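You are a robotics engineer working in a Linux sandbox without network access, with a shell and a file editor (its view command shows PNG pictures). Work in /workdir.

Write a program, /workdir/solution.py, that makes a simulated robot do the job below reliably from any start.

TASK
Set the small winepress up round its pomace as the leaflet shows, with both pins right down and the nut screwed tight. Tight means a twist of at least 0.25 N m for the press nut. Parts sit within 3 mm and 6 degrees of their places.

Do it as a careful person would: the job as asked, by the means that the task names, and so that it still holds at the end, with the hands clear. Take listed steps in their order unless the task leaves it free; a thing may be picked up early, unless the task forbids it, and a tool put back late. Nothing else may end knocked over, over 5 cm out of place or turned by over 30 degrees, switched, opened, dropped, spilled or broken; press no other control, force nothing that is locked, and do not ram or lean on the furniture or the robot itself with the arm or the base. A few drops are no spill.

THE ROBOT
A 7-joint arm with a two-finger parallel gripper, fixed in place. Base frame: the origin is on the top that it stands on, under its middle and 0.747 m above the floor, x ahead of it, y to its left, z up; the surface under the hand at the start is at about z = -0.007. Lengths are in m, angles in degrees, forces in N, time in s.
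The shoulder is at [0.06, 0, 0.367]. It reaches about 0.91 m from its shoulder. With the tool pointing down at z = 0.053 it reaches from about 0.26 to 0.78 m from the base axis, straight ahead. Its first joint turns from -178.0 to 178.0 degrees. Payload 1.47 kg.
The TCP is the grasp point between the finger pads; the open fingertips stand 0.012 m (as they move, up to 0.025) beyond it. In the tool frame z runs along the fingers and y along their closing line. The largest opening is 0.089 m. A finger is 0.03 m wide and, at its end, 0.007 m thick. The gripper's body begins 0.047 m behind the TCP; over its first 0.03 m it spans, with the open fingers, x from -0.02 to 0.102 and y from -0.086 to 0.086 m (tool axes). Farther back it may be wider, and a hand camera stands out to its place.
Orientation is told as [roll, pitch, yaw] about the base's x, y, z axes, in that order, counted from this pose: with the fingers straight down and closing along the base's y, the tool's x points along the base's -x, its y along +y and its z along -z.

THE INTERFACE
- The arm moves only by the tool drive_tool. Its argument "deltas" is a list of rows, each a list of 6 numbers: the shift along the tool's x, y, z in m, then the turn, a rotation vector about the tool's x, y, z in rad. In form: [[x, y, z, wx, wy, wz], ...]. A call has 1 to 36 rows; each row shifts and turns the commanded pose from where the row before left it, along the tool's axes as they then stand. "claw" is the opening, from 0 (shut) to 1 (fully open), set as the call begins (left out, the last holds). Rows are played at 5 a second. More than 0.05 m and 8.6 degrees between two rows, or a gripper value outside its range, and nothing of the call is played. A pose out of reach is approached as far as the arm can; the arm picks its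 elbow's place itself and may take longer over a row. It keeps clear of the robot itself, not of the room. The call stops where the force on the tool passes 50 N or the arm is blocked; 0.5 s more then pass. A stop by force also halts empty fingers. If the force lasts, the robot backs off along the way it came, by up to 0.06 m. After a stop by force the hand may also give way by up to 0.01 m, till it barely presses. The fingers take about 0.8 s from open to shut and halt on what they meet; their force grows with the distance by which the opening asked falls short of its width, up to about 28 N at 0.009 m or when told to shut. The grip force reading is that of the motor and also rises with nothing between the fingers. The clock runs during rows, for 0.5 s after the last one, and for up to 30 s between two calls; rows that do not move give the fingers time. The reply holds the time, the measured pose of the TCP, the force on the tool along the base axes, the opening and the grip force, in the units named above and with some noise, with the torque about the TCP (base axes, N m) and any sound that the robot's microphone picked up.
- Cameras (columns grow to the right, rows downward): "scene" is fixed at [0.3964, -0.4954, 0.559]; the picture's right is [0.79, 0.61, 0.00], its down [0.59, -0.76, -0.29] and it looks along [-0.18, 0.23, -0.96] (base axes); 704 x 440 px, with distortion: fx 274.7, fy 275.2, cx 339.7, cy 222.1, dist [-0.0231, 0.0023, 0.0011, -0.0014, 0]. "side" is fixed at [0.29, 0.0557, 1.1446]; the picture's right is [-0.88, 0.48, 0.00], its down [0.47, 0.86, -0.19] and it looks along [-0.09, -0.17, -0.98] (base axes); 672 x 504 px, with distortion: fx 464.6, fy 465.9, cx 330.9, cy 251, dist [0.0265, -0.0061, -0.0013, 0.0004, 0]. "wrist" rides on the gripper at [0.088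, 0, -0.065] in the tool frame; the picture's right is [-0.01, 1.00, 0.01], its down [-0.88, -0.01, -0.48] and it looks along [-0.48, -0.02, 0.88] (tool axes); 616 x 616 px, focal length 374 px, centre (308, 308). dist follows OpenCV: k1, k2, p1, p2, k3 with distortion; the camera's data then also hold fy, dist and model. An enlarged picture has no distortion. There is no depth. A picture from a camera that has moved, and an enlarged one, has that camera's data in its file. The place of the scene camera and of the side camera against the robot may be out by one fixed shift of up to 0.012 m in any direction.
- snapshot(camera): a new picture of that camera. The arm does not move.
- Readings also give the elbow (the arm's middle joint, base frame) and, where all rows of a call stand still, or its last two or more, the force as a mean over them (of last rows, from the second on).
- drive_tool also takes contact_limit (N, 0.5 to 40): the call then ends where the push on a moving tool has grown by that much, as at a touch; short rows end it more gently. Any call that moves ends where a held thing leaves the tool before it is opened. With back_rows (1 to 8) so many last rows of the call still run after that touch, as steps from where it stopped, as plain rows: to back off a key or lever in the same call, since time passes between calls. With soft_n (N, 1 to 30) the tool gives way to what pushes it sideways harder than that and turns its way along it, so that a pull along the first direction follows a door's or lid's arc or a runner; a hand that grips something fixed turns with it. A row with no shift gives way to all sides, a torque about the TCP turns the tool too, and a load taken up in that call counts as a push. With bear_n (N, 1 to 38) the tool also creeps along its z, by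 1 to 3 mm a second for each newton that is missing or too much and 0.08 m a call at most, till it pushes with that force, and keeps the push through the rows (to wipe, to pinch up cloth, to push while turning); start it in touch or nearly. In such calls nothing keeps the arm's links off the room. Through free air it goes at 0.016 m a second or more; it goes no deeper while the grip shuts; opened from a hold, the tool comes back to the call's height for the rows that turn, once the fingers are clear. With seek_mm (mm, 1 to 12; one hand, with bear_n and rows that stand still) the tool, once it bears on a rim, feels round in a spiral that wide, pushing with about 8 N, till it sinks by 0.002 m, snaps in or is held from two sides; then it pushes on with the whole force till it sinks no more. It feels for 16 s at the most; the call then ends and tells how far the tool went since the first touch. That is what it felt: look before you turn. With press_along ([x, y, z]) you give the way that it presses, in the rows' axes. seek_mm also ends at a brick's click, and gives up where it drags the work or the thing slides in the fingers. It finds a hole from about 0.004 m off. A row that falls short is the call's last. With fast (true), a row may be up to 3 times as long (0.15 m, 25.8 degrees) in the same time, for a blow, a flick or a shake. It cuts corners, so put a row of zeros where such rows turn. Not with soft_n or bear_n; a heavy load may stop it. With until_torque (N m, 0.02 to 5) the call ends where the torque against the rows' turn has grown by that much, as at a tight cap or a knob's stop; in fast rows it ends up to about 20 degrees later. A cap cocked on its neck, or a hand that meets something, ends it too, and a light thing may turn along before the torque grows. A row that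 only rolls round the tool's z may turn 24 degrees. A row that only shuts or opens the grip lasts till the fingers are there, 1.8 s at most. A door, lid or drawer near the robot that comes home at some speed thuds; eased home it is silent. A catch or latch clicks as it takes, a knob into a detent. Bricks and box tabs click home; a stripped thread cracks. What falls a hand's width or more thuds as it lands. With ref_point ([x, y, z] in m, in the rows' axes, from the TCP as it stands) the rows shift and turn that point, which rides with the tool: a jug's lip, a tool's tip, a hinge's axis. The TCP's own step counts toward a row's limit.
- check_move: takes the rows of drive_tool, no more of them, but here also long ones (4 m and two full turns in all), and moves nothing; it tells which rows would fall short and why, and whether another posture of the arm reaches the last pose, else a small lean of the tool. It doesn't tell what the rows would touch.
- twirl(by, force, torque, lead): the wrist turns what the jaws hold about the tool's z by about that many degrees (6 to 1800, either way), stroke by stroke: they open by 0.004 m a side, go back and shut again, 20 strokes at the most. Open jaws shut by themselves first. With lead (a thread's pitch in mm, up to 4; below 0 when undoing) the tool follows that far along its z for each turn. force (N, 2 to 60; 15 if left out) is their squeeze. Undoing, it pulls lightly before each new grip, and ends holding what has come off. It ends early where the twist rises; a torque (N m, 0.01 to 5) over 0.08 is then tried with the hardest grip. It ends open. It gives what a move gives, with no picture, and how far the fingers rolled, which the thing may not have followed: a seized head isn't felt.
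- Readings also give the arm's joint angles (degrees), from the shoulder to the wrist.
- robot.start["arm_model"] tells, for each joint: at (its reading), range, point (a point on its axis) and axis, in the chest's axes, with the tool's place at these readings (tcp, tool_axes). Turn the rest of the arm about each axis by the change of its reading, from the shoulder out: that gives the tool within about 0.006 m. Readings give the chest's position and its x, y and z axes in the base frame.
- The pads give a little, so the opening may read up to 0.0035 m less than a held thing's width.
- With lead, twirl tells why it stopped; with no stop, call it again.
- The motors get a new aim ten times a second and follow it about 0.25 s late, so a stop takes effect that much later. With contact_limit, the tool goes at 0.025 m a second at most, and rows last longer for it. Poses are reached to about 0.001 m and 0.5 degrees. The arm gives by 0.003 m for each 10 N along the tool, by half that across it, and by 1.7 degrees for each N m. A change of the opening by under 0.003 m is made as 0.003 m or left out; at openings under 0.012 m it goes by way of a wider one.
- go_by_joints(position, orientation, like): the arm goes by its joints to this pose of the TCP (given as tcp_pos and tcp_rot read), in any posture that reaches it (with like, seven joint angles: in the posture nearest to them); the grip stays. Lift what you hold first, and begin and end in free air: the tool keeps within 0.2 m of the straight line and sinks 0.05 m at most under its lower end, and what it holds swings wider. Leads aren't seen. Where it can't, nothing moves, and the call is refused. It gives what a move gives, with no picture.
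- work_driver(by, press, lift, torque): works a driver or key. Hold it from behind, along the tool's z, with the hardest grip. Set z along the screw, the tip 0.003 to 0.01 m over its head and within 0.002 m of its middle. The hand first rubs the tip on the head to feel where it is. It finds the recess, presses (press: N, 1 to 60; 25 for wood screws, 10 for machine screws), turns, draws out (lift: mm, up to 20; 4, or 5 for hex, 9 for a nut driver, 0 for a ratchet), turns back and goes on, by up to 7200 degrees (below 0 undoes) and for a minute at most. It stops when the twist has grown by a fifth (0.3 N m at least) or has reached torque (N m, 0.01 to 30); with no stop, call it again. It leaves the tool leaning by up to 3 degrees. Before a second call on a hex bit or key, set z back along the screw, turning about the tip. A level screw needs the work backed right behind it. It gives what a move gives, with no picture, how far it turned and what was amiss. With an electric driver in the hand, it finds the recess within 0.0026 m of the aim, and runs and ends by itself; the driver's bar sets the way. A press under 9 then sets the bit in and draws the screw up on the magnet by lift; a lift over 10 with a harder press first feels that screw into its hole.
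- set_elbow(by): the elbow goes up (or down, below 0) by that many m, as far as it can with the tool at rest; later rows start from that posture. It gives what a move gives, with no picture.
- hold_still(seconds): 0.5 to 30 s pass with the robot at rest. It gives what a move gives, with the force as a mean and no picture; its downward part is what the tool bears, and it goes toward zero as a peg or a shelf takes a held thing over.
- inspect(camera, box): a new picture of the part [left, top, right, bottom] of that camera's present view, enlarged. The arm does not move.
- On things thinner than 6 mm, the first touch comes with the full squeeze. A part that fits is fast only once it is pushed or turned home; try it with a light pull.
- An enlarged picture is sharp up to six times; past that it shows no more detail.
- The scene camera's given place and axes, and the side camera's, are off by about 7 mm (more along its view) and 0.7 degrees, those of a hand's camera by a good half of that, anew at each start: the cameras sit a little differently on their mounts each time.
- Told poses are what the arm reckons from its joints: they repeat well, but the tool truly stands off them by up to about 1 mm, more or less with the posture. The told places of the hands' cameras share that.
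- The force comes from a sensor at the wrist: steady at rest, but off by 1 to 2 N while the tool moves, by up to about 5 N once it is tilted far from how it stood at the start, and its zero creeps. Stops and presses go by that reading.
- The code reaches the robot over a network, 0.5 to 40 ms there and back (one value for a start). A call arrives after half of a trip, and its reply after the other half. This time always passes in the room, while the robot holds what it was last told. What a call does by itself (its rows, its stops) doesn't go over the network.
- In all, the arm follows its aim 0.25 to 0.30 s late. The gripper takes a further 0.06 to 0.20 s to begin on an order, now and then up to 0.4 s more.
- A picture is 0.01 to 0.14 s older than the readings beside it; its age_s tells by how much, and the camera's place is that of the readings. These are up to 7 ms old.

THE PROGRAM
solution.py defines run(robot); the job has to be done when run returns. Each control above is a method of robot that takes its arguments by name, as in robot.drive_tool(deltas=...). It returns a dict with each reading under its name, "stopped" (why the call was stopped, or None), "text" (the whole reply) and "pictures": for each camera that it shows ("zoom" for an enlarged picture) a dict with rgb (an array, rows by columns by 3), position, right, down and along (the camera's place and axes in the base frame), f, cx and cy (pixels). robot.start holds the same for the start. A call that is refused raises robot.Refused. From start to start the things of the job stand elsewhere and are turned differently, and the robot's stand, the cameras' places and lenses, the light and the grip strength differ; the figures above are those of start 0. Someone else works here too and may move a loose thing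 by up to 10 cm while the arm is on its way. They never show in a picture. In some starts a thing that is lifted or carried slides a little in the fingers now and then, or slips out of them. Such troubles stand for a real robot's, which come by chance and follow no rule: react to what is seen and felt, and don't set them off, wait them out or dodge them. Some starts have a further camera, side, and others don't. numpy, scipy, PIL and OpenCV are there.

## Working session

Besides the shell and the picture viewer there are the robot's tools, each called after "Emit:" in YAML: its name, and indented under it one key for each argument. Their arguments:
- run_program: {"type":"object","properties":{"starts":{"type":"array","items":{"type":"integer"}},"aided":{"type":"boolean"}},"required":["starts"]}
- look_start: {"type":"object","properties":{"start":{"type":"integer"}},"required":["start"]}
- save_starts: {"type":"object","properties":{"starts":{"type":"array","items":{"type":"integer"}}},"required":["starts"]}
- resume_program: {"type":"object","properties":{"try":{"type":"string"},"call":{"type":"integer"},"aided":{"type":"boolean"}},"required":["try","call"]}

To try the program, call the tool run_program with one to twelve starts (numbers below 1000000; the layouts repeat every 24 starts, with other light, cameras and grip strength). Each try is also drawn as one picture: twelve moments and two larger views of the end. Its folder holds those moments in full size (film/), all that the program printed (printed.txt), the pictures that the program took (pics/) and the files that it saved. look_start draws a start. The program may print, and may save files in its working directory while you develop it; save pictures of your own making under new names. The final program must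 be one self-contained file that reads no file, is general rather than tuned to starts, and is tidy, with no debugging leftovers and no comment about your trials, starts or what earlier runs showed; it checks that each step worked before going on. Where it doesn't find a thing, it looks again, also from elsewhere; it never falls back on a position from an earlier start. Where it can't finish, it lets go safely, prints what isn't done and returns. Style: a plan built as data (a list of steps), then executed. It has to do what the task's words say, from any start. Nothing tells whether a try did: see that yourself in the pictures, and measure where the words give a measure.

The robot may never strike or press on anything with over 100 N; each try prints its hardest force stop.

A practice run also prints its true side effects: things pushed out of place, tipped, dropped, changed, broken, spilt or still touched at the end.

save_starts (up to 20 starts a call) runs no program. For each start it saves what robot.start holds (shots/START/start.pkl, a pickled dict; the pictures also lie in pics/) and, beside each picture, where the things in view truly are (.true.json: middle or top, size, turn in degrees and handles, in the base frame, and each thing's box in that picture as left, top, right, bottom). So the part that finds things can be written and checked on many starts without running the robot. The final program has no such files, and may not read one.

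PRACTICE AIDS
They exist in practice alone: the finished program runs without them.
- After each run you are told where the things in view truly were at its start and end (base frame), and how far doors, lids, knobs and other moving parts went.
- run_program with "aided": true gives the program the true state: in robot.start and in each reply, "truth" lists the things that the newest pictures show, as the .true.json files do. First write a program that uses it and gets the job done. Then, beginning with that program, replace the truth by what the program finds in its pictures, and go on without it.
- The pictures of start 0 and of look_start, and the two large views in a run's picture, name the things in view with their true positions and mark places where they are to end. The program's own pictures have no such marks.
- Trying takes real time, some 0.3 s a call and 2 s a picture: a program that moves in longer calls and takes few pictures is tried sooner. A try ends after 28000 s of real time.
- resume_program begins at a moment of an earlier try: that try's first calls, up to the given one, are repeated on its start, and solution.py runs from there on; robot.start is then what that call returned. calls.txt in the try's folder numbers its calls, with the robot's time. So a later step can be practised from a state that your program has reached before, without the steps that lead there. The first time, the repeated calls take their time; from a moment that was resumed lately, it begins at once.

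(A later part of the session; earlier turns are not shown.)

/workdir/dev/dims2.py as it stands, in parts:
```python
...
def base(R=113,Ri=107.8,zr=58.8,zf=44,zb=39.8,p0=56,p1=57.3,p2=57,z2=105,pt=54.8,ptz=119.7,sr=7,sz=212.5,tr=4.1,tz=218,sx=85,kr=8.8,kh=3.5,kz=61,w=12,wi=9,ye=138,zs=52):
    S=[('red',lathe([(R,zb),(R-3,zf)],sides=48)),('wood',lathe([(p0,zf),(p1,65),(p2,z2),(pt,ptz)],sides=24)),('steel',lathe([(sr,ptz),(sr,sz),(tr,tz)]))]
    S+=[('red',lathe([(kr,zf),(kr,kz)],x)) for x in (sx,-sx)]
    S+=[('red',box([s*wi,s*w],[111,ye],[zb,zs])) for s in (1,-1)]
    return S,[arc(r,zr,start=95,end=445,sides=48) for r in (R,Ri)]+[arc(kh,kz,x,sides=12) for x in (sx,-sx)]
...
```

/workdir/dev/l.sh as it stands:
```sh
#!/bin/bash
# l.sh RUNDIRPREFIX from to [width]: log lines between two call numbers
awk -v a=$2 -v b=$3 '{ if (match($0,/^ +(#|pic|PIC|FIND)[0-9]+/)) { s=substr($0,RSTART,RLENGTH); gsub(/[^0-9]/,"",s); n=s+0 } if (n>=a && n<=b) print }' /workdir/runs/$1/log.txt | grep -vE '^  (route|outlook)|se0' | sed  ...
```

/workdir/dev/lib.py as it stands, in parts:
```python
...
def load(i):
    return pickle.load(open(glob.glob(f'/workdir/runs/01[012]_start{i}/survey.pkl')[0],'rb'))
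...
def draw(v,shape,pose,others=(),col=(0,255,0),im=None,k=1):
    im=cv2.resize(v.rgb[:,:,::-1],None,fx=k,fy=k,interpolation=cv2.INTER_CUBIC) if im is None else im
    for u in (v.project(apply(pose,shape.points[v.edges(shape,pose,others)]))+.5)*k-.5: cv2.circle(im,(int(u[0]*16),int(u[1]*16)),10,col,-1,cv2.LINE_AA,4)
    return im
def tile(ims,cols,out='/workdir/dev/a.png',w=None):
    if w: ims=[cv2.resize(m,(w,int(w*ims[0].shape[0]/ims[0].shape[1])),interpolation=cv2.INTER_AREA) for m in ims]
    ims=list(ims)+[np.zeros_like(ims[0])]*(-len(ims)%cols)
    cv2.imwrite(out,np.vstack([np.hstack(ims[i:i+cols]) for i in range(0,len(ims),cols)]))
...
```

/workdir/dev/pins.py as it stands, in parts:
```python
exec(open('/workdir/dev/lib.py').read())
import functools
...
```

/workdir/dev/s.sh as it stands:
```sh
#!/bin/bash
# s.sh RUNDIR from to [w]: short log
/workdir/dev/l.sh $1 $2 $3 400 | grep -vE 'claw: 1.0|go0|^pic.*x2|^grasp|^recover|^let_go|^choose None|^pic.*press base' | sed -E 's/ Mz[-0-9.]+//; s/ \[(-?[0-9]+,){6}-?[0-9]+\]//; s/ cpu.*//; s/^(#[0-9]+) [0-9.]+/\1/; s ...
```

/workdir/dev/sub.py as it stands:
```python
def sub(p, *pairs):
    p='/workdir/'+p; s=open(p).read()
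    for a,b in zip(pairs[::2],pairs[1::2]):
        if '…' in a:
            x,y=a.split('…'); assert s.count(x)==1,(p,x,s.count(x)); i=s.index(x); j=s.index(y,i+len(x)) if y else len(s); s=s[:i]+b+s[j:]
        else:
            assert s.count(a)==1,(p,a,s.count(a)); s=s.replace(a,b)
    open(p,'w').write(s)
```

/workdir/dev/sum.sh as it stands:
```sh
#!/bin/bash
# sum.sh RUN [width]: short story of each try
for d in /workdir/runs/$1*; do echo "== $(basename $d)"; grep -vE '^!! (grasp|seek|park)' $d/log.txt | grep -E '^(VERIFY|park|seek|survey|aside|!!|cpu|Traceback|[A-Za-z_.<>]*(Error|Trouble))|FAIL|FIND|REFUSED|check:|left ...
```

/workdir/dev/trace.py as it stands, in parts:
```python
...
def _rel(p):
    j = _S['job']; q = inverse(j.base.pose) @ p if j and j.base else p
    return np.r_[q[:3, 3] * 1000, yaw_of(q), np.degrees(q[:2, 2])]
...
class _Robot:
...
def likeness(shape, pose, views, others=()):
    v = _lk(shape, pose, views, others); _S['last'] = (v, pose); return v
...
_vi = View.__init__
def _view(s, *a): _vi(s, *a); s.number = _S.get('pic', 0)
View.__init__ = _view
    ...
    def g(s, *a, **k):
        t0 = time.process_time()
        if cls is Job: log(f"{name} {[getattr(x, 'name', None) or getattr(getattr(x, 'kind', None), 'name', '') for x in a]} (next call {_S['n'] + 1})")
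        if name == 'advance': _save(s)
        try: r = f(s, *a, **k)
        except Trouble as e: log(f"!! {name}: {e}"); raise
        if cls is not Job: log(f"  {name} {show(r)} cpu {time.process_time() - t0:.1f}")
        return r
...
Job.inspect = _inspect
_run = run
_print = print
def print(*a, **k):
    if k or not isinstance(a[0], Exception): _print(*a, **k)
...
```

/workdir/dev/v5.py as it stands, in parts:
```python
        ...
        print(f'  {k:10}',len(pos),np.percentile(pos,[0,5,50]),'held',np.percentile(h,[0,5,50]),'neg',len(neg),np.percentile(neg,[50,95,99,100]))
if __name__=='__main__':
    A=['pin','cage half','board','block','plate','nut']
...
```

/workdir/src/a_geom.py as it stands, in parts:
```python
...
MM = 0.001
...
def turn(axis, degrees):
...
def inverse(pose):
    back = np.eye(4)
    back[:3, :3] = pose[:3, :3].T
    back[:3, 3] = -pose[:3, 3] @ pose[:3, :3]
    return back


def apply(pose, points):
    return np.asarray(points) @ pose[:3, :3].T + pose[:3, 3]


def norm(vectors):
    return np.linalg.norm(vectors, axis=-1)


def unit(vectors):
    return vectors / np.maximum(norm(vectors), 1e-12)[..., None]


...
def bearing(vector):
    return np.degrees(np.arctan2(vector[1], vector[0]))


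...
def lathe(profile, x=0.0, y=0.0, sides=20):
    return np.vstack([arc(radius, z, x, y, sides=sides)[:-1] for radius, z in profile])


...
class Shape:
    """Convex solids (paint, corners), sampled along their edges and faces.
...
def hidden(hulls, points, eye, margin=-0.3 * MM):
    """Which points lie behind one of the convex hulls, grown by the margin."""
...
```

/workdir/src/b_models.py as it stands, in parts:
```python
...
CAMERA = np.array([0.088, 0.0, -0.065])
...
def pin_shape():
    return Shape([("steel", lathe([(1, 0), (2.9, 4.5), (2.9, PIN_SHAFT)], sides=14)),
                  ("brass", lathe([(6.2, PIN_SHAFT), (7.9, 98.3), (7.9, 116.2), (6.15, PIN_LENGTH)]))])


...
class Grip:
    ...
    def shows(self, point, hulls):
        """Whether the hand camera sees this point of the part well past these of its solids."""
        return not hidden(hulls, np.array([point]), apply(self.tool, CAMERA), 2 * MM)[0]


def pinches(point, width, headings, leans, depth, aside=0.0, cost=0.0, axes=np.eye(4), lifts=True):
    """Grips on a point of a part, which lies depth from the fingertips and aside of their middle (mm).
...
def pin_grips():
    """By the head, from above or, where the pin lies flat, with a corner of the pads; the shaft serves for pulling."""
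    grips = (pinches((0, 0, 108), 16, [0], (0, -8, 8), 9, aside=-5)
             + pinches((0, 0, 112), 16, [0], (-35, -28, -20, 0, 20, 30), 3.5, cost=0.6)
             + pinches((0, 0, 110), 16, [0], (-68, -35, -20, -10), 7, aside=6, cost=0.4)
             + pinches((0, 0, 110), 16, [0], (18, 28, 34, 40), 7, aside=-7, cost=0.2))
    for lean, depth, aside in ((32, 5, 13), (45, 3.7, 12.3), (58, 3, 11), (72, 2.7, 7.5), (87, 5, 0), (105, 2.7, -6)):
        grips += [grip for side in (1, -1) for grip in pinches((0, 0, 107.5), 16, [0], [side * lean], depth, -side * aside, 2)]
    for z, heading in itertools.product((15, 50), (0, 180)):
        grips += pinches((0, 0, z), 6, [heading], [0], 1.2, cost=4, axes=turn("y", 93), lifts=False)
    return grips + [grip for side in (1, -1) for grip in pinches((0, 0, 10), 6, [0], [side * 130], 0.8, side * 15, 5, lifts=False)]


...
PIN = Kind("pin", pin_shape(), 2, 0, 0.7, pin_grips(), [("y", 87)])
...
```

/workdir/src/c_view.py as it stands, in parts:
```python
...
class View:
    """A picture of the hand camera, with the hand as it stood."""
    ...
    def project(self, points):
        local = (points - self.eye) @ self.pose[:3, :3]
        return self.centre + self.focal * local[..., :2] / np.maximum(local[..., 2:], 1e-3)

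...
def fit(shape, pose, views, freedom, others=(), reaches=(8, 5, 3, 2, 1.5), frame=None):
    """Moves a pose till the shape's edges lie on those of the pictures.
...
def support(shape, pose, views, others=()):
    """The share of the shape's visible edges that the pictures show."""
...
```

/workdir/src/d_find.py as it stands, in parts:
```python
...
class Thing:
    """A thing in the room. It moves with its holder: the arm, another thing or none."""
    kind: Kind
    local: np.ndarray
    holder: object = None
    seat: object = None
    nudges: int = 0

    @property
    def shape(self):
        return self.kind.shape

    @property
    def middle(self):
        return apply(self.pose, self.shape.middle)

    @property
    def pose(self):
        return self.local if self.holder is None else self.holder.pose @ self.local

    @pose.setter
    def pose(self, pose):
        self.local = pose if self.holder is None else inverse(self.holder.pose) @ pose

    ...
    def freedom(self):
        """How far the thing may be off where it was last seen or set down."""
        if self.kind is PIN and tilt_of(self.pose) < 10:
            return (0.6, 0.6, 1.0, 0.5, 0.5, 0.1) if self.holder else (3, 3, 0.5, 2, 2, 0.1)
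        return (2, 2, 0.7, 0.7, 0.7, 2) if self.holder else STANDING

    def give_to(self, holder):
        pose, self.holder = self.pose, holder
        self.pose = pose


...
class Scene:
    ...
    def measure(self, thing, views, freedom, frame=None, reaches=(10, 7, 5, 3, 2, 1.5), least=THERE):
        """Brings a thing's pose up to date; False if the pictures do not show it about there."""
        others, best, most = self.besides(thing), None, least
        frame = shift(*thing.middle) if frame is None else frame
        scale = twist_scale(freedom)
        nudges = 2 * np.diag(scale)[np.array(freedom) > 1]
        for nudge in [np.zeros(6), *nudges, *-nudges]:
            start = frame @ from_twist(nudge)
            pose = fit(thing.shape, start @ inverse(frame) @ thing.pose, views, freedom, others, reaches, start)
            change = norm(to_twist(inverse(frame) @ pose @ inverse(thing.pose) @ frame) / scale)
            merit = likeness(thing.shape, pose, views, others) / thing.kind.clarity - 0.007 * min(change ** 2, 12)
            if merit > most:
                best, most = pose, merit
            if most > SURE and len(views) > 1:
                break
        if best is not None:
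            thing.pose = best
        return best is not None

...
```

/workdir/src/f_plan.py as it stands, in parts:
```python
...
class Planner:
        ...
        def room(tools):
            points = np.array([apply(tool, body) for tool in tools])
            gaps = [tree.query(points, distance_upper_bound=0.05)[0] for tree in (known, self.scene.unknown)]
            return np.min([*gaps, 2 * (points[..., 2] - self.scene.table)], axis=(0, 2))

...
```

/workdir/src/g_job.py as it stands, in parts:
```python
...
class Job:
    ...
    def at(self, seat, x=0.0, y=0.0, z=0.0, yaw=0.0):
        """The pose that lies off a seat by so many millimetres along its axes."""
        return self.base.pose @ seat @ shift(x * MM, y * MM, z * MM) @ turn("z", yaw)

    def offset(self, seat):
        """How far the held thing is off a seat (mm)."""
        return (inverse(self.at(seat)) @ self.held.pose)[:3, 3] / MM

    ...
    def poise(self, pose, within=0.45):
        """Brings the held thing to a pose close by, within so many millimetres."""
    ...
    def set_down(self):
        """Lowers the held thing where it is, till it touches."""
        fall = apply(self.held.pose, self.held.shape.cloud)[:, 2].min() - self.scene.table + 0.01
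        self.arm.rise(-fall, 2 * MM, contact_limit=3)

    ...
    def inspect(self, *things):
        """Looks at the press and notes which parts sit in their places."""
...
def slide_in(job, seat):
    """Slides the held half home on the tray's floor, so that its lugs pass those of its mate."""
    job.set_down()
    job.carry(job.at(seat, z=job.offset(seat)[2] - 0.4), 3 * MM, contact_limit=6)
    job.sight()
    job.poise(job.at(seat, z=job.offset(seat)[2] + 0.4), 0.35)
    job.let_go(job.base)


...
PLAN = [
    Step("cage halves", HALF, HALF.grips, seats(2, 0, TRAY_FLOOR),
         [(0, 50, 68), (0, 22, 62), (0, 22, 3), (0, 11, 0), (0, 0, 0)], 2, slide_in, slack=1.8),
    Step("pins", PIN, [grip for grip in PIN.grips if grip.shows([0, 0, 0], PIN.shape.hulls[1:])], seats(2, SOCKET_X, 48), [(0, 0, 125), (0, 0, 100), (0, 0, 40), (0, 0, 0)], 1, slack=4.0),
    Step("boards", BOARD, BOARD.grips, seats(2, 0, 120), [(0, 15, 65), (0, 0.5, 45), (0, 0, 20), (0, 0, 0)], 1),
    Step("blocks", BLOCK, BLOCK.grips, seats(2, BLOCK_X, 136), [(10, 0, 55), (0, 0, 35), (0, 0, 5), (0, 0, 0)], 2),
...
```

View /workdir/dev/a.png

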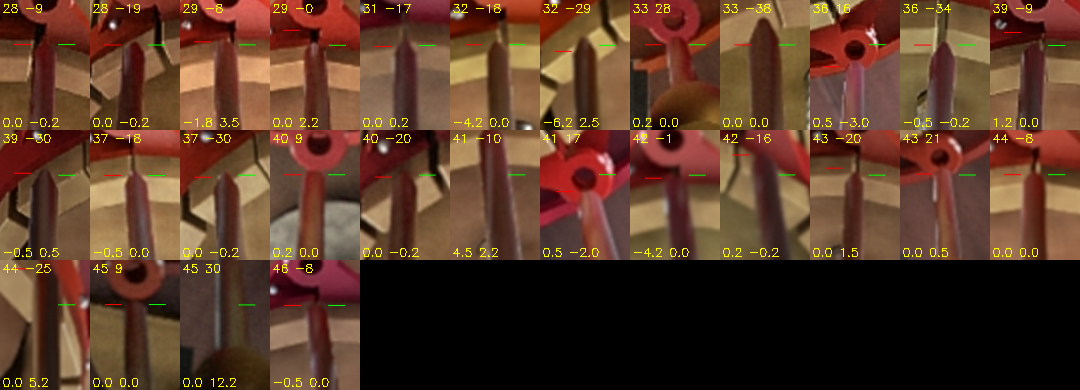

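```bash
cd /workdir && export OMP_NUM_THREADS=1 && python3 - <<'E'
exec(open('dev/sub.py').read())
sub('src/b_models.py', "(1, 0), (2.9, 4.5)", "(1.1, 0), (2.9, 5.3)",
'''    for z, heading in itertools.product((15, 50), (0, 180)):
        grips += pinches((0, 0, z), 6, [heading], [0], 1.2, cost=4, axes=turn("y", 93), lifts=False)
''','''    for z in (25, 50, 72):
        grips += pinches((0, 0, z), 6, (0, 180), [0], 0.9 + z / 20, cost=5 - z / 50, axes=turn("y", 87), lifts=False)
''',
'''        """Whether the hand camera sees this point of the part well past these of its solids."""
        return not hidden(hulls, np.array([point]), apply(self.tool, CAMERA), 2 * MM)[0]
''','''        """Whether the hand camera has this point of the part in its picture, well clear of these solids."""
        in_picture = unit(apply(inverse(self.tool), point) - CAMERA)[0] < 0.14
        return in_picture and not hidden(hulls, np.array([point]), apply(self.tool, CAMERA), 2 * MM)[0]
''')
sub('src/d_find.py', "(0.6, 0.6, 1.0, 0.5, 0.5, 0.1) if self.holder", "(1.1, 1.1, 1.0, 0.5, 0.5, 0.1) if self.holder",
'''    def give_to(self''','''    @property
    def clarity(self):
        """A pin in its place shows little but its head, which mirrors the room."""
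        return self.kind.clarity * (0.75 if self.kind is PIN and self.seat is not None else 1)

    def give_to(self''', "likeness(thing.shape, pose, views, others) / thing.kind.clarity - 0.007", "likeness(thing.shape, pose, views, others) / thing.clarity - 0.007")
sub('src/g_job.py', '''    job.poise(job.at(seat, z=job.offset(seat)[2] + 0.4), 0.35)
''','''    job.poise(job.at(seat, z=job.offset(seat)[2] / 2 + 0.5), 0.5)
    job.set_down()
''', "[(0, 0, 125), (0, 0, 100), (0, 0, 40), (0, 0, 0)], 1, slack=4.0", "[(0, 0, 152), (0, 0, 130), (0, 0, 101), (0, 0, 40), (0, 0, 0)], 2, slack=6.0")
sub('dev/trace.py', '''_run = run
''','''_si = Job.sight
def _sight(s):
    _si(s)
    if s.held.kind is PIN and norm((s.held.middle - s.base.middle)[:2]) < 0.13 and _rel(s.held.pose)[2] > 143:
        v = _S['view']; u = np.clip(v.project(s.held.pose[:3, 3]) + [0, 15], 78, 537).round().astype(int).tolist()
        z = s.arm.robot.inspect(camera='wrist', box=[u[0] - 77, u[1] - 77, u[0] + 77, u[1] + 77])['pictures']['zoom']
        pickle.dump(dict(n=v.number, zoom=z, rgb=v.rgb, f=v.focal, centre=v.centre, told=v.told, vpose=v.pose, tool=v.tool, opening=v.opening, pose=s.held.pose, anchor=s.grip.anchor, base=s.base.pose, truth=_S['truth']), _Z); _Z.flush()
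_Z = open('tips.pkl', 'wb'); Job.sight = _sight
_run = run
''', "s.number = _S.get('pic', 0)", "s.number = _S.get('pic', 0); _S['view'] = s")
E
python3 -c "
exec(open('dev/lib.py').read())
print([round(bearing([-inverse(g.tool)[2,2],inverse(g.tool)[0,2]])) for g in PLAN[1].grips])"; dev/build.sh dev/trace.py
```

```text
[0, 8, -8, 28, 20, 0, -20, -30, 68, 20, 10, -18, -28, -34, -40, -32, -45, -58, 58, -72, 72, 87, 105, -87, 87, -87, 87, -87, 87, -130, 130]
```

Emit:
run_program:
  starts: [47,48,49,50,57,59,60,67]
  aided: true

```text
start 47: the program ran to its end; ended at 1275 s after 790 calls; force stops 0; side effects: none; picture: runs/024_start47/film.png
truly, at the start (base frame, m): press base middle [0.238, -0.227, 0.109], turned -138.0 degrees; cage half middle [0.479, -0.065, 0.055], turned 138.0 degrees; cage half middle [0.134, -0.424, 0.055], turned 56.0 degrees; locking pin middle [0.015, -0.521, 0.064], turned -127.0 degrees; locking pin middle [0.034, -0.567, 0.064], turned -176.0 degrees; half-moon board middle [0.247, 0.028, 0.022], turned -140.0 degrees; press block middle [0.422, 0.122, 0.017], turned -34.0 degrees; half-moon board middle [-0.09, -0.366, 0.022], turned -164.0 degrees; press block middle [0.635, 0.045, 0.017], turned 93.0 degrees; pressure plate middle [0.005, -0.238, 0.014], turned 143.0 degrees; press nut middle [0.338, 0.155, 0.015], turned -123.0 degrees
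truly, at the end (base frame, m): press base middle [0.237, -0.226, 0.109], turned -137.0 degrees; cage half middle [0.249, -0.241, 0.1], turned 43.0 degrees; cage half middle [0.205, -0.195, 0.1], turned -137.0 degrees; locking pin middle [0.165, -0.277, 0.107], turned -10.0 degrees; locking pin middle [0.29, -0.16, 0.107], turned 10.0 degrees; half-moon board middle [0.209, -0.196, 0.142], turned -138.0 degrees; press block middle [0.249, -0.198, 0.152], turned 45.0 degrees; half-moon board middle [0.249, -0.239, 0.142], turned 42.0 degrees; press block middle [0.208, -0.236, 0.152], turned 42.0 degrees; pressure plate middle [0.229, -0.218, 0.183], turned 156.0 degrees; press nut middle [0.228, -0.217, 0.212], turned -100.0 degrees; leaflet middle [0.562, -0.373, 0.132], turned -131.0 degrees

start 48: the program ran to its end; ended at 930 s after 538 calls; force stops 0; side effects: none; picture: runs/024_start48/film.png
truly, at the start (base frame, m): press base middle [0.287, -0.289, 0.102], turned -113.0 degrees; cage half middle [0.396, -0.005, 0.048], turned -97.0 degrees; cage half middle [0.296, -0.518, 0.048], turned 80.0 degrees; locking pin middle [0.208, -0.658, 0.058], turned -140.0 degrees; locking pin middle [0.241, -0.696, 0.058], turned -141.0 degrees; half-moon board middle [0.278, -0.067, 0.016], turned -96.0 degrees; press block middle [0.509, 0.072, 0.01], turned 16.0 degrees; half-moon board middle [0.26, 0.059, 0.016], turned 158.0 degrees; press block middle [0.301, 0.266, 0.01], turned 32.0 degrees; pressure plate middle [-0.004, -0.359, 0.007], turned 171.0 degrees; press nut middle [0.056, -0.479, 0.008], turned -6.0 degrees; leaflet middle [0.519, -0.356, 0.126], turned -95.0 degrees; apple juice bottle middle [0.68, 0.144, 0.148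], turned -51.0 degrees
truly, at the end (base frame, m): press base middle [0.287, -0.289, 0.102], turned -113.0 degrees; cage half middle [0.305, -0.297, 0.093], turned 67.0 degrees; cage half middle [0.247, -0.273, 0.093], turned -113.0 degrees; locking pin middle [0.243, -0.363, 0.1], turned 132.0 degrees; locking pin middle [0.309, -0.206, 0.1], turned 135.0 degrees; half-moon board middle [0.249, -0.272, 0.136], turned -113.0 degrees; press block middle [0.265, -0.31, 0.146], turned 67.0 degrees; half-moon board middle [0.303, -0.297, 0.136], turned 66.0 degrees; press block middle [0.287, -0.258, 0.146], turned 67.0 degrees; pressure plate middle [0.276, -0.285, 0.177], turned 66.0 degrees; press nut middle [0.276, -0.284, 0.206], turned 163.0 degrees; leaflet middle [0.519, -0.356, 0.126], turned -95.0 degrees

start 49: the program ran to its end; ended at 955 s after 572 calls; force stops 0; side effects: none; picture: runs/024_start49/film.png
truly, at the start (base frame, m): press base middle [0.38, -0.044, 0.103], turned -49.0 degrees; cage half middle [0.306, 0.253, 0.049], turned -43.0 degrees; cage half middle [0.703, -0.083, 0.049], turned 19.0 degrees; locking pin middle [0.738, -0.253, 0.059], turned -25.0 degrees; locking pin middle [0.761, -0.209, 0.059], turned -3.0 degrees; half-moon board middle [0.209, 0.114, 0.017], turned -138.0 degrees; press block middle [0.249, 0.408, 0.011], turned -70.0 degrees; half-moon board middle [0.155, 0.204, 0.017], turned -51.0 degrees; press block middle [0.023, 0.433, 0.011], turned -114.0 degrees; pressure plate middle [0.505, -0.168, 0.008], turned -61.0 degrees; press nut middle [0.581, -0.379, 0.009], turned -39.0 degrees; leaflet middle [0.553, 0.26, 0.127], turned -56.0 degrees
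truly, at the end (base frame, m): press base middle [0.38, -0.044, 0.103], turned -49.0 degrees; cage half middle [0.394, -0.031, 0.094], turned 131.0 degrees; cage half middle [0.347, -0.072, 0.094], turned -48.0 degrees; locking pin middle [0.427, -0.115, 0.102], turned 93.0 degrees; locking pin middle [0.315, 0.012, 0.102], turned -14.0 degrees; half-moon board middle [0.393, -0.032, 0.137], turned 131.0 degrees; press block middle [0.389, -0.073, 0.147], turned 131.0 degrees; half-moon board middle [0.349, -0.071, 0.137], turned -49.0 degrees; press block middle [0.352, -0.03, 0.147], turned -49.0 degrees; pressure plate middle [0.371, -0.053, 0.178], turned -64.0 degrees; press nut middle [0.37, -0.052, 0.207], turned 108.0 degrees

start 50: the program ran to its end; ended at 967 s after 561 calls; force stops 0; side effects: none; picture: runs/024_start50/film.png
truly, at the start (base frame, m): press base middle [0.342, -0.197, 0.104], turned -78.0 degrees; cage half middle [0.414, 0.146, 0.05], turned 158.0 degrees; cage half middle [0.444, -0.43, 0.05], turned 86.0 degrees; locking pin middle [0.308, -0.58, 0.059], turned -67.0 degrees; locking pin middle [0.354, -0.56, 0.059], turned -51.0 degrees; half-moon board middle [0.277, -0.002, 0.017], turned -161.0 degrees; press block middle [0.316, 0.286, 0.012], turned -61.0 degrees; half-moon board middle [0.101, -0.456, 0.017], turned 44.0 degrees; press block middle [0.438, 0.289, 0.012], turned -118.0 degrees; pressure plate middle [0.317, -0.427, 0.009], turned -109.0 degrees; press nut middle [0.472, 0.04, 0.01], turned 8.0 degrees; leaflet middle [0.621, -0.255, 0.127], turned -92.0 degrees; apple juice bottle middle [0.669, 0.279, 0.15], turned -128.0 degrees
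truly, at the end (base frame, m): press base middle [0.342, -0.197, 0.104], turned -78.0 degrees; cage half middle [0.361, -0.195, 0.095], turned 102.0 degrees; cage half middle [0.299, -0.208, 0.095], turned -78.0 degrees; locking pin middle [0.347, -0.285, 0.102], turned 18.0 degrees; locking pin middle [0.312, -0.118, 0.102], turned 179.0 degrees; half-moon board middle [0.301, -0.206, 0.137], turned -79.0 degrees; press block middle [0.323, -0.172, 0.148], turned 102.0 degrees; half-moon board middle [0.36, -0.194, 0.137], turned 102.0 degrees; press block middle [0.336, -0.228, 0.148], turned 101.0 degrees; pressure plate middle [0.329, -0.2, 0.179], turned 106.0 degrees; press nut middle [0.33, -0.2, 0.208], turned 48.0 degrees

start 57: the program ran to its end; ended at 848 s after 486 calls; force stops 0; side effects: none; picture: runs/024_start57/film.png
truly, at the start (base frame, m): press base middle [0.29, -0.355, 0.101], turned -92.0 degrees; cage half middle [0.355, -0.131, 0.047], turned -75.0 degrees; cage half middle [0.425, -0.592, 0.047], turned 84.0 degrees; locking pin middle [0.331, -0.779, 0.057], turned -83.0 degrees; locking pin middle [0.383, -0.779, 0.057], turned -142.0 degrees; half-moon board middle [0.227, -0.155, 0.015], turned -84.0 degrees; press block middle [0.313, 0.082, 0.009], turned -165.0 degrees; half-moon board middle [0.204, 0.013, 0.015], turned -40.0 degrees; press block middle [0.524, 0.124, 0.009], turned -11.0 degrees; pressure plate middle [0.198, -0.524, 0.006], turned -104.0 degrees; press nut middle [0.163, -0.697, 0.007], turned 135.0 degrees
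truly, at the end (base frame, m): press base middle [0.29, -0.355, 0.101], turned -92.0 degrees; cage half middle [0.309, -0.354, 0.092], turned 88.0 degrees; cage half middle [0.246, -0.353, 0.092], turned -92.0 degrees; locking pin middle [0.275, -0.439, 0.099], turned 66.0 degrees; locking pin middle [0.281, -0.268, 0.099], turned -160.0 degrees; half-moon board middle [0.307, -0.356, 0.135], turned 88.0 degrees; press block middle [0.279, -0.326, 0.145], turned -92.0 degrees; half-moon board middle [0.249, -0.355, 0.135], turned -92.0 degrees; press block middle [0.278, -0.384, 0.145], turned 90.0 degrees; pressure plate middle [0.278, -0.355, 0.176], turned 149.0 degrees; press nut middle [0.278, -0.355, 0.205], turned -115.0 degrees; leaflet middle [0.605, -0.409, 0.125], turned -86.0 degrees

start 59: the program ran to its end; ended at 928 s after 543 calls; force stops 0; side effects: none; picture: runs/024_start59/film.png
truly, at the start (base frame, m): press base middle [0.349, -0.293, 0.099], turned -87.0 degrees; cage half middle [0.496, 0.052, 0.045], turned 26.0 degrees; cage half middle [0.399, -0.552, 0.045], turned -154.0 degrees; locking pin middle [0.336, -0.723, 0.055], turned -74.0 degrees; locking pin middle [0.386, -0.711, 0.055], turned -108.0 degrees; half-moon board middle [0.339, -0.029, 0.013], turned -65.0 degrees; press block middle [0.453, 0.174, 0.007], turned -42.0 degrees; half-moon board middle [0.225, -0.5, 0.013], turned -102.0 degrees; press block middle [0.269, 0.132, 0.007], turned 39.0 degrees; pressure plate middle [0.098, -0.474, 0.004], turned -112.0 degrees; press nut middle [0.118, -0.212, 0.005], turned -106.0 degrees; leaflet middle [0.636, -0.266, 0.123], turned -84.0 degrees
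truly, at the end (base frame, m): press base middle [0.349, -0.293, 0.099], turned -87.0 degrees; cage half middle [0.305, -0.297, 0.09], turned -87.0 degrees; cage half middle [0.367, -0.294, 0.09], turned 93.0 degrees; locking pin middle [0.34, -0.38, 0.098], turned 41.0 degrees; locking pin middle [0.331, -0.21, 0.098], turned -124.0 degrees; half-moon board middle [0.308, -0.295, 0.133], turned -87.0 degrees; press block middle [0.336, -0.266, 0.143], turned 93.0 degrees; half-moon board middle [0.366, -0.293, 0.133], turned 93.0 degrees; press block middle [0.338, -0.322, 0.143], turned -87.0 degrees; pressure plate middle [0.335, -0.293, 0.174], turned 165.0 degrees; press nut middle [0.336, -0.293, 0.203], turned -110.0 degrees; leaflet middle [0.636, -0.266, 0.123], turned -84.0 degrees

start 60: the program ran to its end; ended at 1057 s after 656 calls; force stops 0; side effects: none; picture: runs/024_start60/film.png
truly, at the start (base frame, m): press base middle [0.336, -0.359, 0.104], turned -84.0 degrees; cage half middle [0.448, 0.01, 0.05], turned -80.0 degrees; cage half middle [0.393, -0.566, 0.05], turned -100.0 degrees; locking pin middle [0.415, -0.723, 0.06], turned -88.0 degrees; locking pin middle [0.467, -0.721, 0.06], turned -39.0 degrees; half-moon board middle [0.214, -0.137, 0.018], turned 156.0 degrees; press block middle [0.366, -0.128, 0.012], turned -92.0 degrees; half-moon board middle [0.183, -0.691, 0.018], turned 150.0 degrees; press block middle [0.295, 0.074, 0.012], turned -5.0 degrees; pressure plate middle [0.096, -0.534, 0.009], turned -112.0 degrees; press nut middle [0.238, 0.019, 0.01], turned 89.0 degrees; leaflet middle [0.6, -0.361, 0.128], turned -85.0 degrees
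truly, at the end (base frame, m): press base middle [0.336, -0.36, 0.104], turned -84.0 degrees; cage half middle [0.355, -0.359, 0.095], turned 96.0 degrees; cage half middle [0.293, -0.365, 0.095], turned -85.0 degrees; locking pin middle [0.316, -0.277, 0.103], turned -135.0 degrees; locking pin middle [0.332, -0.447, 0.103], turned -38.0 degrees; half-moon board middle [0.354, -0.358, 0.138], turned 96.0 degrees; press block middle [0.323, -0.334, 0.148], turned -84.0 degrees; half-moon board middle [0.296, -0.364, 0.138], turned -84.0 degrees; press block middle [0.327, -0.39, 0.148], turned -84.0 degrees; pressure plate middle [0.325, -0.361, 0.179], turned 167.0 degrees; press nut middle [0.324, -0.361, 0.208], turned -106.0 degrees; leaflet middle [0.6, -0.361, 0.128], turned -85.0 degrees

start 67: the program ran to its end; ended at 916 s after 518 calls; force stops 0; side effects: none; picture: runs/024_start67/film.png
truly, at the start (base frame, m): press base middle [0.316, -0.231, 0.102], turned -90.0 degrees; cage half middle [0.383, 0.072, 0.048], turned -96.0 degrees; cage half middle [0.358, -0.437, 0.048], turned 177.0 degrees; locking pin middle [0.499, -0.655, 0.057], turned -72.0 degrees; locking pin middle [0.547, -0.639, 0.057], turned -72.0 degrees; half-moon board middle [0.225, -0.014, 0.015], turned -93.0 degrees; press block middle [0.305, 0.019, 0.01], turned 3.0 degrees; half-moon board middle [0.285, -0.598, 0.015], turned 114.0 degrees; press block middle [0.344, 0.255, 0.01], turned 170.0 degrees; pressure plate middle [0.185, -0.442, 0.007], turned 137.0 degrees; press nut middle [0.237, 0.137, 0.008], turned 100.0 degrees; leaflet middle [0.598, -0.17, 0.126], turned -83.0 degrees; apple juice bottle middle [0.693, 0.24, 0.148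], turned -80.0 degrees
truly, at the end (base frame, m): press base middle [0.316, -0.231, 0.102], turned -90.0 degrees; cage half middle [0.273, -0.231, 0.093], turned -90.0 degrees; cage half middle [0.336, -0.231, 0.093], turned 90.0 degrees; locking pin middle [0.304, -0.315, 0.1], turned 103.0 degrees; locking pin middle [0.304, -0.147, 0.1], turned -105.0 degrees; half-moon board middle [0.275, -0.231, 0.135], turned -90.0 degrees; press block middle [0.304, -0.203, 0.146], turned 90.0 degrees; half-moon board middle [0.334, -0.231, 0.135], turned 90.0 degrees; press block middle [0.304, -0.259, 0.146], turned -90.0 degrees; pressure plate middle [0.304, -0.23, 0.177], turned -43.0 degrees; press nut middle [0.304, -0.231, 0.206], turned -114.0 degrees
```

```bash
cd /workdir && dev/sum.sh 024 60 22
```

```text
== 024_start47
V half 2.0/1.0 NO n0@74; PIC272x1 press base FAIL 0.17; !! press base is not where it was; aside ['pin', '']@274; park@274; park@477; !! fingers do not hold the board; seek ['board']@511; FIND526 board True 0.84 err[-0.1 0.0 -0.5] yaw0.1 tilt 0.0; PIC631x1 block (held) FAIL 0.86; V nut 0.4/0.7 n10@790; cpu 120; 
== 024_start48
#126 the held thing left the tool; !! fingers do not hold the pin; seek ['pin']@132; FIND145 pin True 0.81 err[-0.1 -0.2 -0.2] yaw-89.2 tilt 3.; #372 go_by_joints REFUSED it found no way there; nothing m; #375 go_by_joints REFUSED it found no way there; nothing m; #378 go_by_joints REFUSED it found no way there; nothing m; V nut 0.4/0.2 n10@538; cpu 92; 
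== 024_start49
V block 2.4/0.4 NO n6@330; #369 the held thing left the tool; !! fingers do not hold the block; seek ['block']@383; FIND395 block True 0.98 err[0.9 -1.2 0.9] yaw-0.0 tilt 0.0; V nut 0.3/0.4 n10@572; cpu 89; 
== 024_start50
V half 3.0/0.2 NO n0@81; #113 out of reach,approached as far as the arm can: row 5 (r; !! arm did not get there; #118 out of reach,approached as far as the arm can: row 6 (r; !! arm did not get there; #121 out of reach,approached as far as the arm can: row 3 (r; !! recover: the arm did not get there; PIC357x1 block (held) FAIL 0.87; PIC361x1 block (held) FAIL 0.86; V nut 0.3/0.1 n10@561; cpu 96; 
== 024_start57
  PIC116x1 pin (held) FAIL 0.59; PIC342x1 block (held) FAIL 0.87; V nut 0.5/0.4 n10@486; cpu 84; 
== 024_start59
  PIC162x1 pin (held) FAIL 0.27; PIC266x1 board (held) FAIL 0.70; V nut 0.6/0.6 n10@543; cpu 97; 
== 024_start60
#170 heard: thud | the held thing left the tool; !! fingers do not hold the pin; FIND178 pin True 0.86 err[-0.7 0.6 -0.8] yaw84.6 tilt 87.0; park@194; PIC356x1 block (held) FAIL 0.30; #385 the held thing left the tool; !! fingers do not hold the block; seek ['block']@399; FIND418 block True 0.98 err[-0.6 0.3 -0.7] yaw0.1 tilt 0.0; #430 the held thing left the tool; !! fingers do not hold the block; seek ['block']@445; FIND465 block True 0.96 err[-0.5 0.4 -0.6] yaw-0.4 tilt 0.; PIC485x1 block (held) FAIL 0.84; V nut 0.2/0.3 n10@656; cpu 96; 
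== 024_start67
park@254; V nut 0.4/0.6 n10@518; cpu 91; 
```

```bash
cd /workdir && export OMP_NUM_THREADS=1 && cat > dev/tips.py <<'E'
exec(open('/workdir/dev/lib.py').read())
def tips(pre='024'):
    G=[]
    for d in sorted(glob.glob(f'/workdir/runs/{pre}*')):
        f=open(d+'/tips.pkl','rb')
        while True:
            try: m=pickle.load(f)
            except EOFError: break
            m['z']=(inverse(m['base'])@m['pose'])[2,3]*1000; m['run']=d.split('start')[1]; l=inverse(m['tool'])@m['pose']; m['lean']=bearing([-l[2,2],l[0,2]])
            if m['z']>188 or not G: G.append([])
            G[-1].append(m)
    return G
if __name__=='__main__':
    G=tips(); print([(g[0]['run'],len(g)) for g in G]); z=G[0][0]['zoom']; print({k:(v.shape if k=='rgb' else v) for k,v in z.items()}, G[0][0]['told'][:3,2])
    ims=[]
    for g in G:
        for m in (g+g[-1:]*2)[:3]:
            r=m['zoom']['rgb']; h,w=r.shape[:2]; im=cv2.resize(r[h//6:h*3//4,w//3:w*2//3,::-1],(72,126),interpolation=cv2.INTER_AREA); cv2.putText(im,f"{m['run']} {m['lean']:.0f}",(2,12),0,.4,(0,255,255)); ims.append(im)
    tile(ims,15)
E
python3 dev/tips.py
```

```text
[('47', 3), ('47', 4), ('47', 11), ('48', 3), ('48', 3), ('49', 3), ('49', 3), ('50', 4), ('50', 3), ('57', 3), ('57', 3), ('59', 3), ('59', 3), ('60', 3), ('60', 3), ('67', 3), ('67', 3)]
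{'position': array([ 0.08, -0.35,  0.35]), 'right': array([-0.67,  0.74, -0.08]), 'down': array([0.44, 0.47, 0.76]), 'along': array([ 0.6 ,  0.48, -0.64]), 'f': 1403.6, 'cx': 228.0, 'cy': 620.0, 'age_s': 0.043, 'rgb': (616, 616, 3)} [ 0.6   0.48 -0.64]
```

View /workdir/dev/a.png

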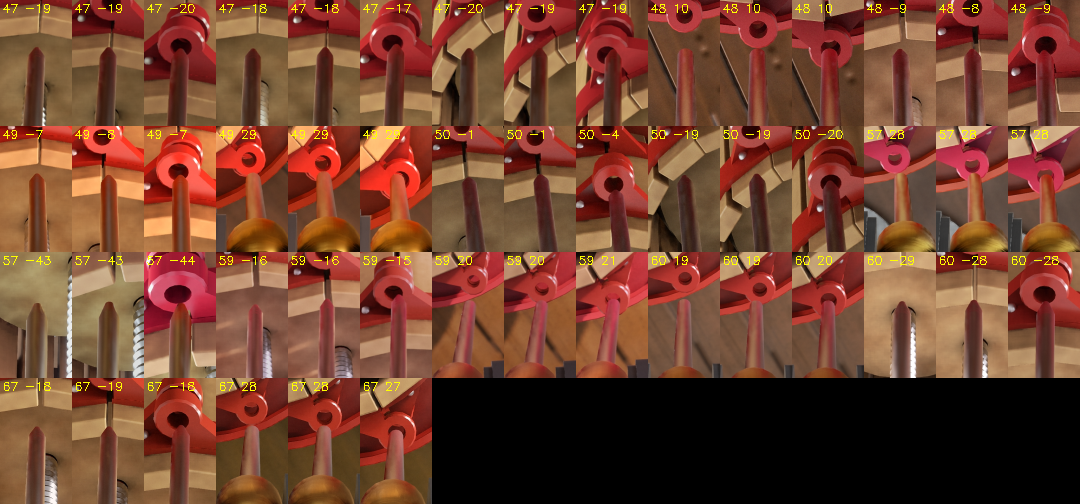

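```bash
cd /workdir && export OMP_NUM_THREADS=1 && cat > /tmp/p.py <<'E'
exec(open('/workdir/dev/tips.py').read().split("if __name__")[0])
POINT = Shape([("steel", lathe([(1.1, 0), (2.95, 5.3), (2.95, 14)], sides=28))], [], [("steel", lathe([(3.4, 13), (3.4, 15)]))], step=0.6)
def scan(pose,view,pinch):
    R=[]
    for a in np.arange(-7,7.1,.5):
        f=pinch@turn('y',a); p=fit(POINT,f@inverse(pinch)@pose,[view],(.01,.3,.01,.5,.5,.5),reaches=(7,4,2),frame=f)
        R.append((support(POINT,p,[view]),a,p))
    return R
ims=[]
for g in tips():
    o=[]
    for m in g[:2]:
        pic=dict(m['zoom']); K=float(sys.argv[1]); pic['rgb']=cv2.resize(pic['rgb'],None,fx=K,fy=K,interpolation=cv2.INTER_AREA)
        for k in ('f','cx','cy'): pic[k]*=K
        v=View(pic,inverse(m['told'])@m['vpose'],m['tool'],m['opening']); t0=time.time(); R=scan(m['pose'],v,m['tool']@m['anchor']); s,a,p=max(R,key=lambda r:r[0])
        s2=max([r[0] for r in R if norm(r[2][:3,3]-p[:3,3])>.002]); o.append((s,s2,(inverse(m['tool'])@p)[:3,3]*1000,(inverse(m['pose'])@p)[0,3]*1000))
        im=cv2.getRectSubPix(draw(v,POINT,p),(int(120*K),int(150*K)),tuple(v.project(p[:3,3])+[0,25*K])); ims.append(cv2.resize(im,(72,90),interpolation=cv2.INTER_AREA))
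    print(g[0]['run'],round(g[0]['lean']),*['%.2f/%.2f d%.1f'%(s,s2,d) for s,s2,_,d in o],'diff %.1f'%norm(o[0][2]-o[1][2]),end=' | ')
print(time.time()-t0); tile(ims,12)
E
python3 /tmp/p.py 0.5; python3 /tmp/p.py 1
```

```text
47 -19 0.91/0.61 d1.1 0.91/0.64 d1.0 diff 0.7 | 47 -18 0.91/0.64 d0.9 0.90/0.71 d1.0 diff 0.4 | 47 -20 0.90/0.56 d0.2 0.88/0.58 d0.6 diff 0.7 | 48 10 0.86/0.46 d0.1 0.87/0.86 d-11.2 diff 11.1 | 48 -9 0.90/0.54 d0.3 0.90/0.56 d-0.0 diff 0.3 | 49 -7 0.89/0.62 d1.2 0.89/0.66 d0.4 diff 0.6 | 49 29 0.83/0.82 d-7.6 0.82/0.81 d-6.2 diff 2.4 | 50 -1 0.88/0.50 d-0.2 0.88/0.54 d0.9 diff 0.3 | 50 -19 0.66/0.57 d1.2 0.90/0.59 d0.8 diff 1.3 | 57 28 0.76/0.50 d0.6 0.80/0.59 d0.2 diff 0.9 | 57 -43 0.89/0.73 d-1.2 0.80/0.68 d0.8 diff 1.3 | 59 -16 0.89/0.60 d-1.9 0.90/0.61 d2.1 diff 1.1 | 59 20 0.81/0.40 d0.1 0.81/0.56 d0.4 diff 0.3 | 60 19 0.83/0.81 d-11.9 0.83/0.76 d-6.9 diff 4.7 | 60 -29 0.92/0.70 d0.6 0.92/0.71 d1.6 diff 0.4 | 67 -18 0.91/0.64 d0.6 0.91/0.66 d0.7 diff 0.2 | 67 28 0.81/0.76 d-0.3 0.82/0.81 d-6.2 diff 7.4 | 0.09173941612243652
47 -19 0.94/0.58 d0.8 0.95/0.56 d0.8 diff 0.8 | 47 -18 0.95/0.57 d0.6 0.95/0.62 d0.8 diff 0.4 | 47 -20 0.92/0.51 d0.4 0.91/0.56 d0.7 diff 0.7 | 48 10 0.92/0.47 d0.1 0.92/0.85 d0.0 diff 0.7 | 48 -9 0.93/0.57 d0.1 0.95/0.58 d-0.2 diff 0.3 | 49 -7 0.94/0.62 d1.0 0.94/0.66 d0.2 diff 0.6 | 49 29 0.90/0.90 d-7.7 0.90/0.90 d-6.1 diff 2.6 | 50 -1 0.93/0.53 d-0.5 0.94/0.55 d0.5 diff 0.3 | 50 -19 0.74/0.45 d0.1 0.95/0.58 d0.9 diff 0.1 | 57 28 0.84/0.55 d0.1 0.87/0.61 d0.0 diff 0.7 | 57 -43 0.93/0.68 d-0.7 0.89/0.60 d0.1 diff 0.3 | 59 -16 0.93/0.56 d-1.1 0.95/0.61 d1.6 diff 0.9 | 59 20 0.89/0.38 d0.4 0.88/0.52 d0.4 diff 0.4 | 60 19 0.91/0.90 d-12.0 0.90/0.88 d-6.7 diff 4.9 | 60 -29 0.96/0.62 d0.3 0.96/0.61 d1.2 diff 0.3 | 67 -18 0.94/0.60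 d0.2 0.95/0.62 d0.1 diff 0.4 | 67 28 0.90/0.77 d-0.1 0.90/0.89 d-0.0 diff 2.2 | 0.09373998641967773
```

View /workdir/dev/a.png

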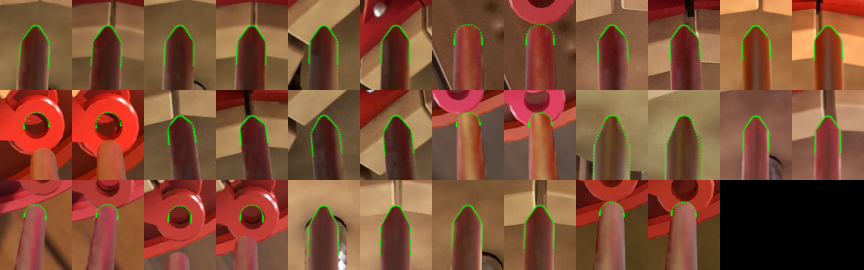

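```bash
cd /workdir && export OMP_NUM_THREADS=1 && python3 - <<'E'
s=open('/tmp/p.py').read()
s=s.replace("def scan","SHAFT = Shape([('steel', lathe([(1.1, 0), (2.95, 5.3), (2.95, 40)], sides=28))], [], [('steel', lathe([(3.4, 39), (3.4, 41)]))], step=0.6)\ndef scan").replace("support(POINT,p,[view]),a,p","(support(POINT,p,[view])+support(SHAFT,p,[view]))/2-.008*abs(a),a,p")
open('/tmp/p.py','w').write(s)
E
python3 /tmp/p.py 1; dev/s.sh 024_start47 255 273 120 | grep -v 'cl6.*g2[0-9] *$'; dev/l.sh 024_start50 108 121 300 | sed -E 's/ F\[.* g[0-9]+ / /; s/out of reach,approached as far as the arm can//' | grep -vi '^pic' | cut -c1-200
```

```text
47 -19 0.96/0.70 d0.7 0.97/0.69 d0.8 diff 0.8 | 47 -18 0.96/0.69 d0.5 0.97/0.73 d0.7 diff 0.4 | 47 -20 0.92/0.62 d0.4 0.93/0.68 d0.6 diff 0.7 | 48 10 0.94/0.60 d0.2 0.94/0.62 d0.1 diff 0.7 | 48 -9 0.92/0.66 d0.0 0.95/0.69 d-0.2 diff 0.3 | 49 -7 0.96/0.73 d0.9 0.94/0.73 d0.2 diff 0.5 | 49 29 0.92/0.70 d-0.1 0.92/0.73 d-0.7 diff 0.5 | 50 -1 0.89/0.64 d-0.5 0.90/0.65 d0.5 diff 0.3 | 50 -19 0.77/0.56 d0.0 0.90/0.64 d0.9 diff 0.1 | 57 28 0.88/0.51 d0.1 0.90/0.53 d0.0 diff 0.7 | 57 -43 0.95/0.76 d-0.6 0.90/0.63 d0.1 diff 0.3 | 59 -16 0.91/0.68 d-1.1 0.94/0.69 d1.6 diff 0.9 | 59 20 0.92/0.54 d0.4 0.91/0.53 d0.4 diff 0.4 | 60 19 0.93/0.60 d-0.7 0.90/0.70 d0.1 diff 1.8 | 60 -29 0.95/0.71 d0.1 0.97/0.73 d1.1 diff 0.3 | 67 -18 0.96/0.72 d0.2 0.96/0.72 d0.0 diff 0.4 | 67 28 0.92/0.55 d-0.1 0.92/0.77 d-0.1 diff 2.2 | 0.12448358535766602
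#256 dr22 {cl3} H[-88.2 0.4 59.1 179.9 -0.6 0.4] F[2.2,1.5,0] o15.6 g28 row 13: touch
PIC257x1 pin (held) 0.81 d=[-1.1 0.1 2.6 0.1 7.9 -0.5] at[-100.7 -0.7 59.1 -179.8 7.3 1.1] err[-7.4 -7.4 -3.2] yaw-76.0 
#261 dr13 {cl3} H[-84.4 0 59.7 -179.8 0.6 -0.5] F[0.2,0.1,0.2] o16.0 g28 row 3: touch
PIC262x1 pin (held) 0.89 d=[0.8 0 -1.0 -0.1 12.2 0.7] at[-108.8 0.4 62.9 179.9 12.7 -0.7] err[-6.1 -6.3 -3.3] yaw-72.3 t
#266 dr13 {cl3} H[-85.0 -1.3 59.1 -179.6 0.2 -0.5] F[-0.3,-0.3,0.1] o15.6 g28 row 3: touch
PIC267x1 pin (held) 0.88 d=[1.0 -0.1 0.4 -0.1 18.4 -0.8] at[-119.5 -4.1 64.5 -179.2 18.2 0.9] err[-3.2 -3.1 -3.2] yaw-74
PIC267x1 press base 0.66 d=[0.3 -0.5 0.1 0 0 0] at[0 0 0 0 0 0] err[-1.4 -1.5 18.9] yaw-1.2 tilt 0.1/0
#268 dr6 {cl6} H[-102.0 -1.3 61.7 -179.5 7.2 0.5] F[-0.1,-0.2,0] o15.6 g28 row 4: touch
#269 dr4 {cl6} H[-92.0 1.5 60.6 -179.9 1.8 -0.2] F[-0.5,0,0] o15.2 g28 row 3: touch
#270 dr4 {cl6} H[-89.9 2.0 61.0 -179.6 0.6 -0.4] F[-0.2,0.2,-0.1] o15.2 g28 row 3: touch
#271 dr14 {cl3} H[-90.1 2.6 58.4 -179.6 0.6 -0.4] F[0.2,-0.4,0.5] o15.2 g28 row 4: touch
PIC272x1 pin (held) 0.86 d=[0.8 -0.1 -0.3 0 5.0 0.1] at[-100.2 2.4 58.5 -179.5 5.5 -0.4] err[-2.9 -3.8 -3.3] yaw-74.7 ti
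PIC272x1 press base FAIL 0.17 d=[0 0 0 0 0 0] at[0 0 0 0 0 0] err[-1.4 -1.5 18.9] yaw-1.2 tilt 0.1/0
!! advance: the press base is not where it was
#273 dr22 {cl12} H[-99.1 1.4 164.9 -179.5 5.5 -0.4] F[-0.3,0,-0.3] o15.2 g27 
aside ['pin', '']
choose cost 15.0 g37 w16 pick[-31 286 273 72 73 -3] put[-91 562 111 110 79 -1]
park ['']
#108 170.6 go0 T[244.6 69.0 271.9 -29.7 -4.4 2.4] [-44,21,-3,100,-4,56,64] 
#110 173.2 dr9 {claw: 1.0} T[150.8 10.9 242.0 30.2 -28.4 -16.6] [-49,-3,-8,153,-41,-7,34] 
grasp [''] (next call 112)
#112 177.1 dr4 {claw: 0.25} T[222.3 15.5 206.9 63.0 -14.9 -29.2] 
#113 179.0 dr5 {claw: 0.25} T[297.4 14.0 172.0 97.3 4.2 -32.5] : row 5 (row 5: the arm is stretched; short by 016 m and 7.0 degrees)
!! grasp: the arm did not get there
!! advance: the arm did not get there
recover [] (next call 114)
#114 182.2 dr9 {claw: 1.0} T[67.9 -32.1 330.4 103.4 18.5 -14.9] [-54,21,-10,98,-156,-78,80] 
#116 185.0 dr10 {claw: 1.0} T[5.2 11.0 346.2 163.4 4.9 -1.5] [-42,7,3,106,-176,-69,54] 
advance ['cage halves'] (next call 118)
choose cost 23.8 g89 w12 pick[-44 558 110 169 26 0] put[-48 344 155 9 26 0] cpu 0.9
#118 188.3 dr9 {claw: 1.0} T[192.4 43.9 292.2 154.7 13.2 -6.3] [-49,61,-13,34,-158,-96,47] : row 6 (row 6: joint 6 at its end (1 is at the shoulder); short by 006 m and 0 degrees)
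!! advance: the arm did not get there
recover [] (next call 119)
#119 190.7 dr4 {claw: 1.0} T[58.6 -4.6 337.8 163.3 18.5 -5.8] 
#121 192.9 dr6 {claw: 1.0} T[93.8 7.1 315.4 163.4 29.5 -3.6] : row 3 (row 3: joint 6 at its end (1 is at the shoulder); short by 018 m and 5.0 degrees)
!! recover: the arm did not get there
recover [] (next call 122)
```

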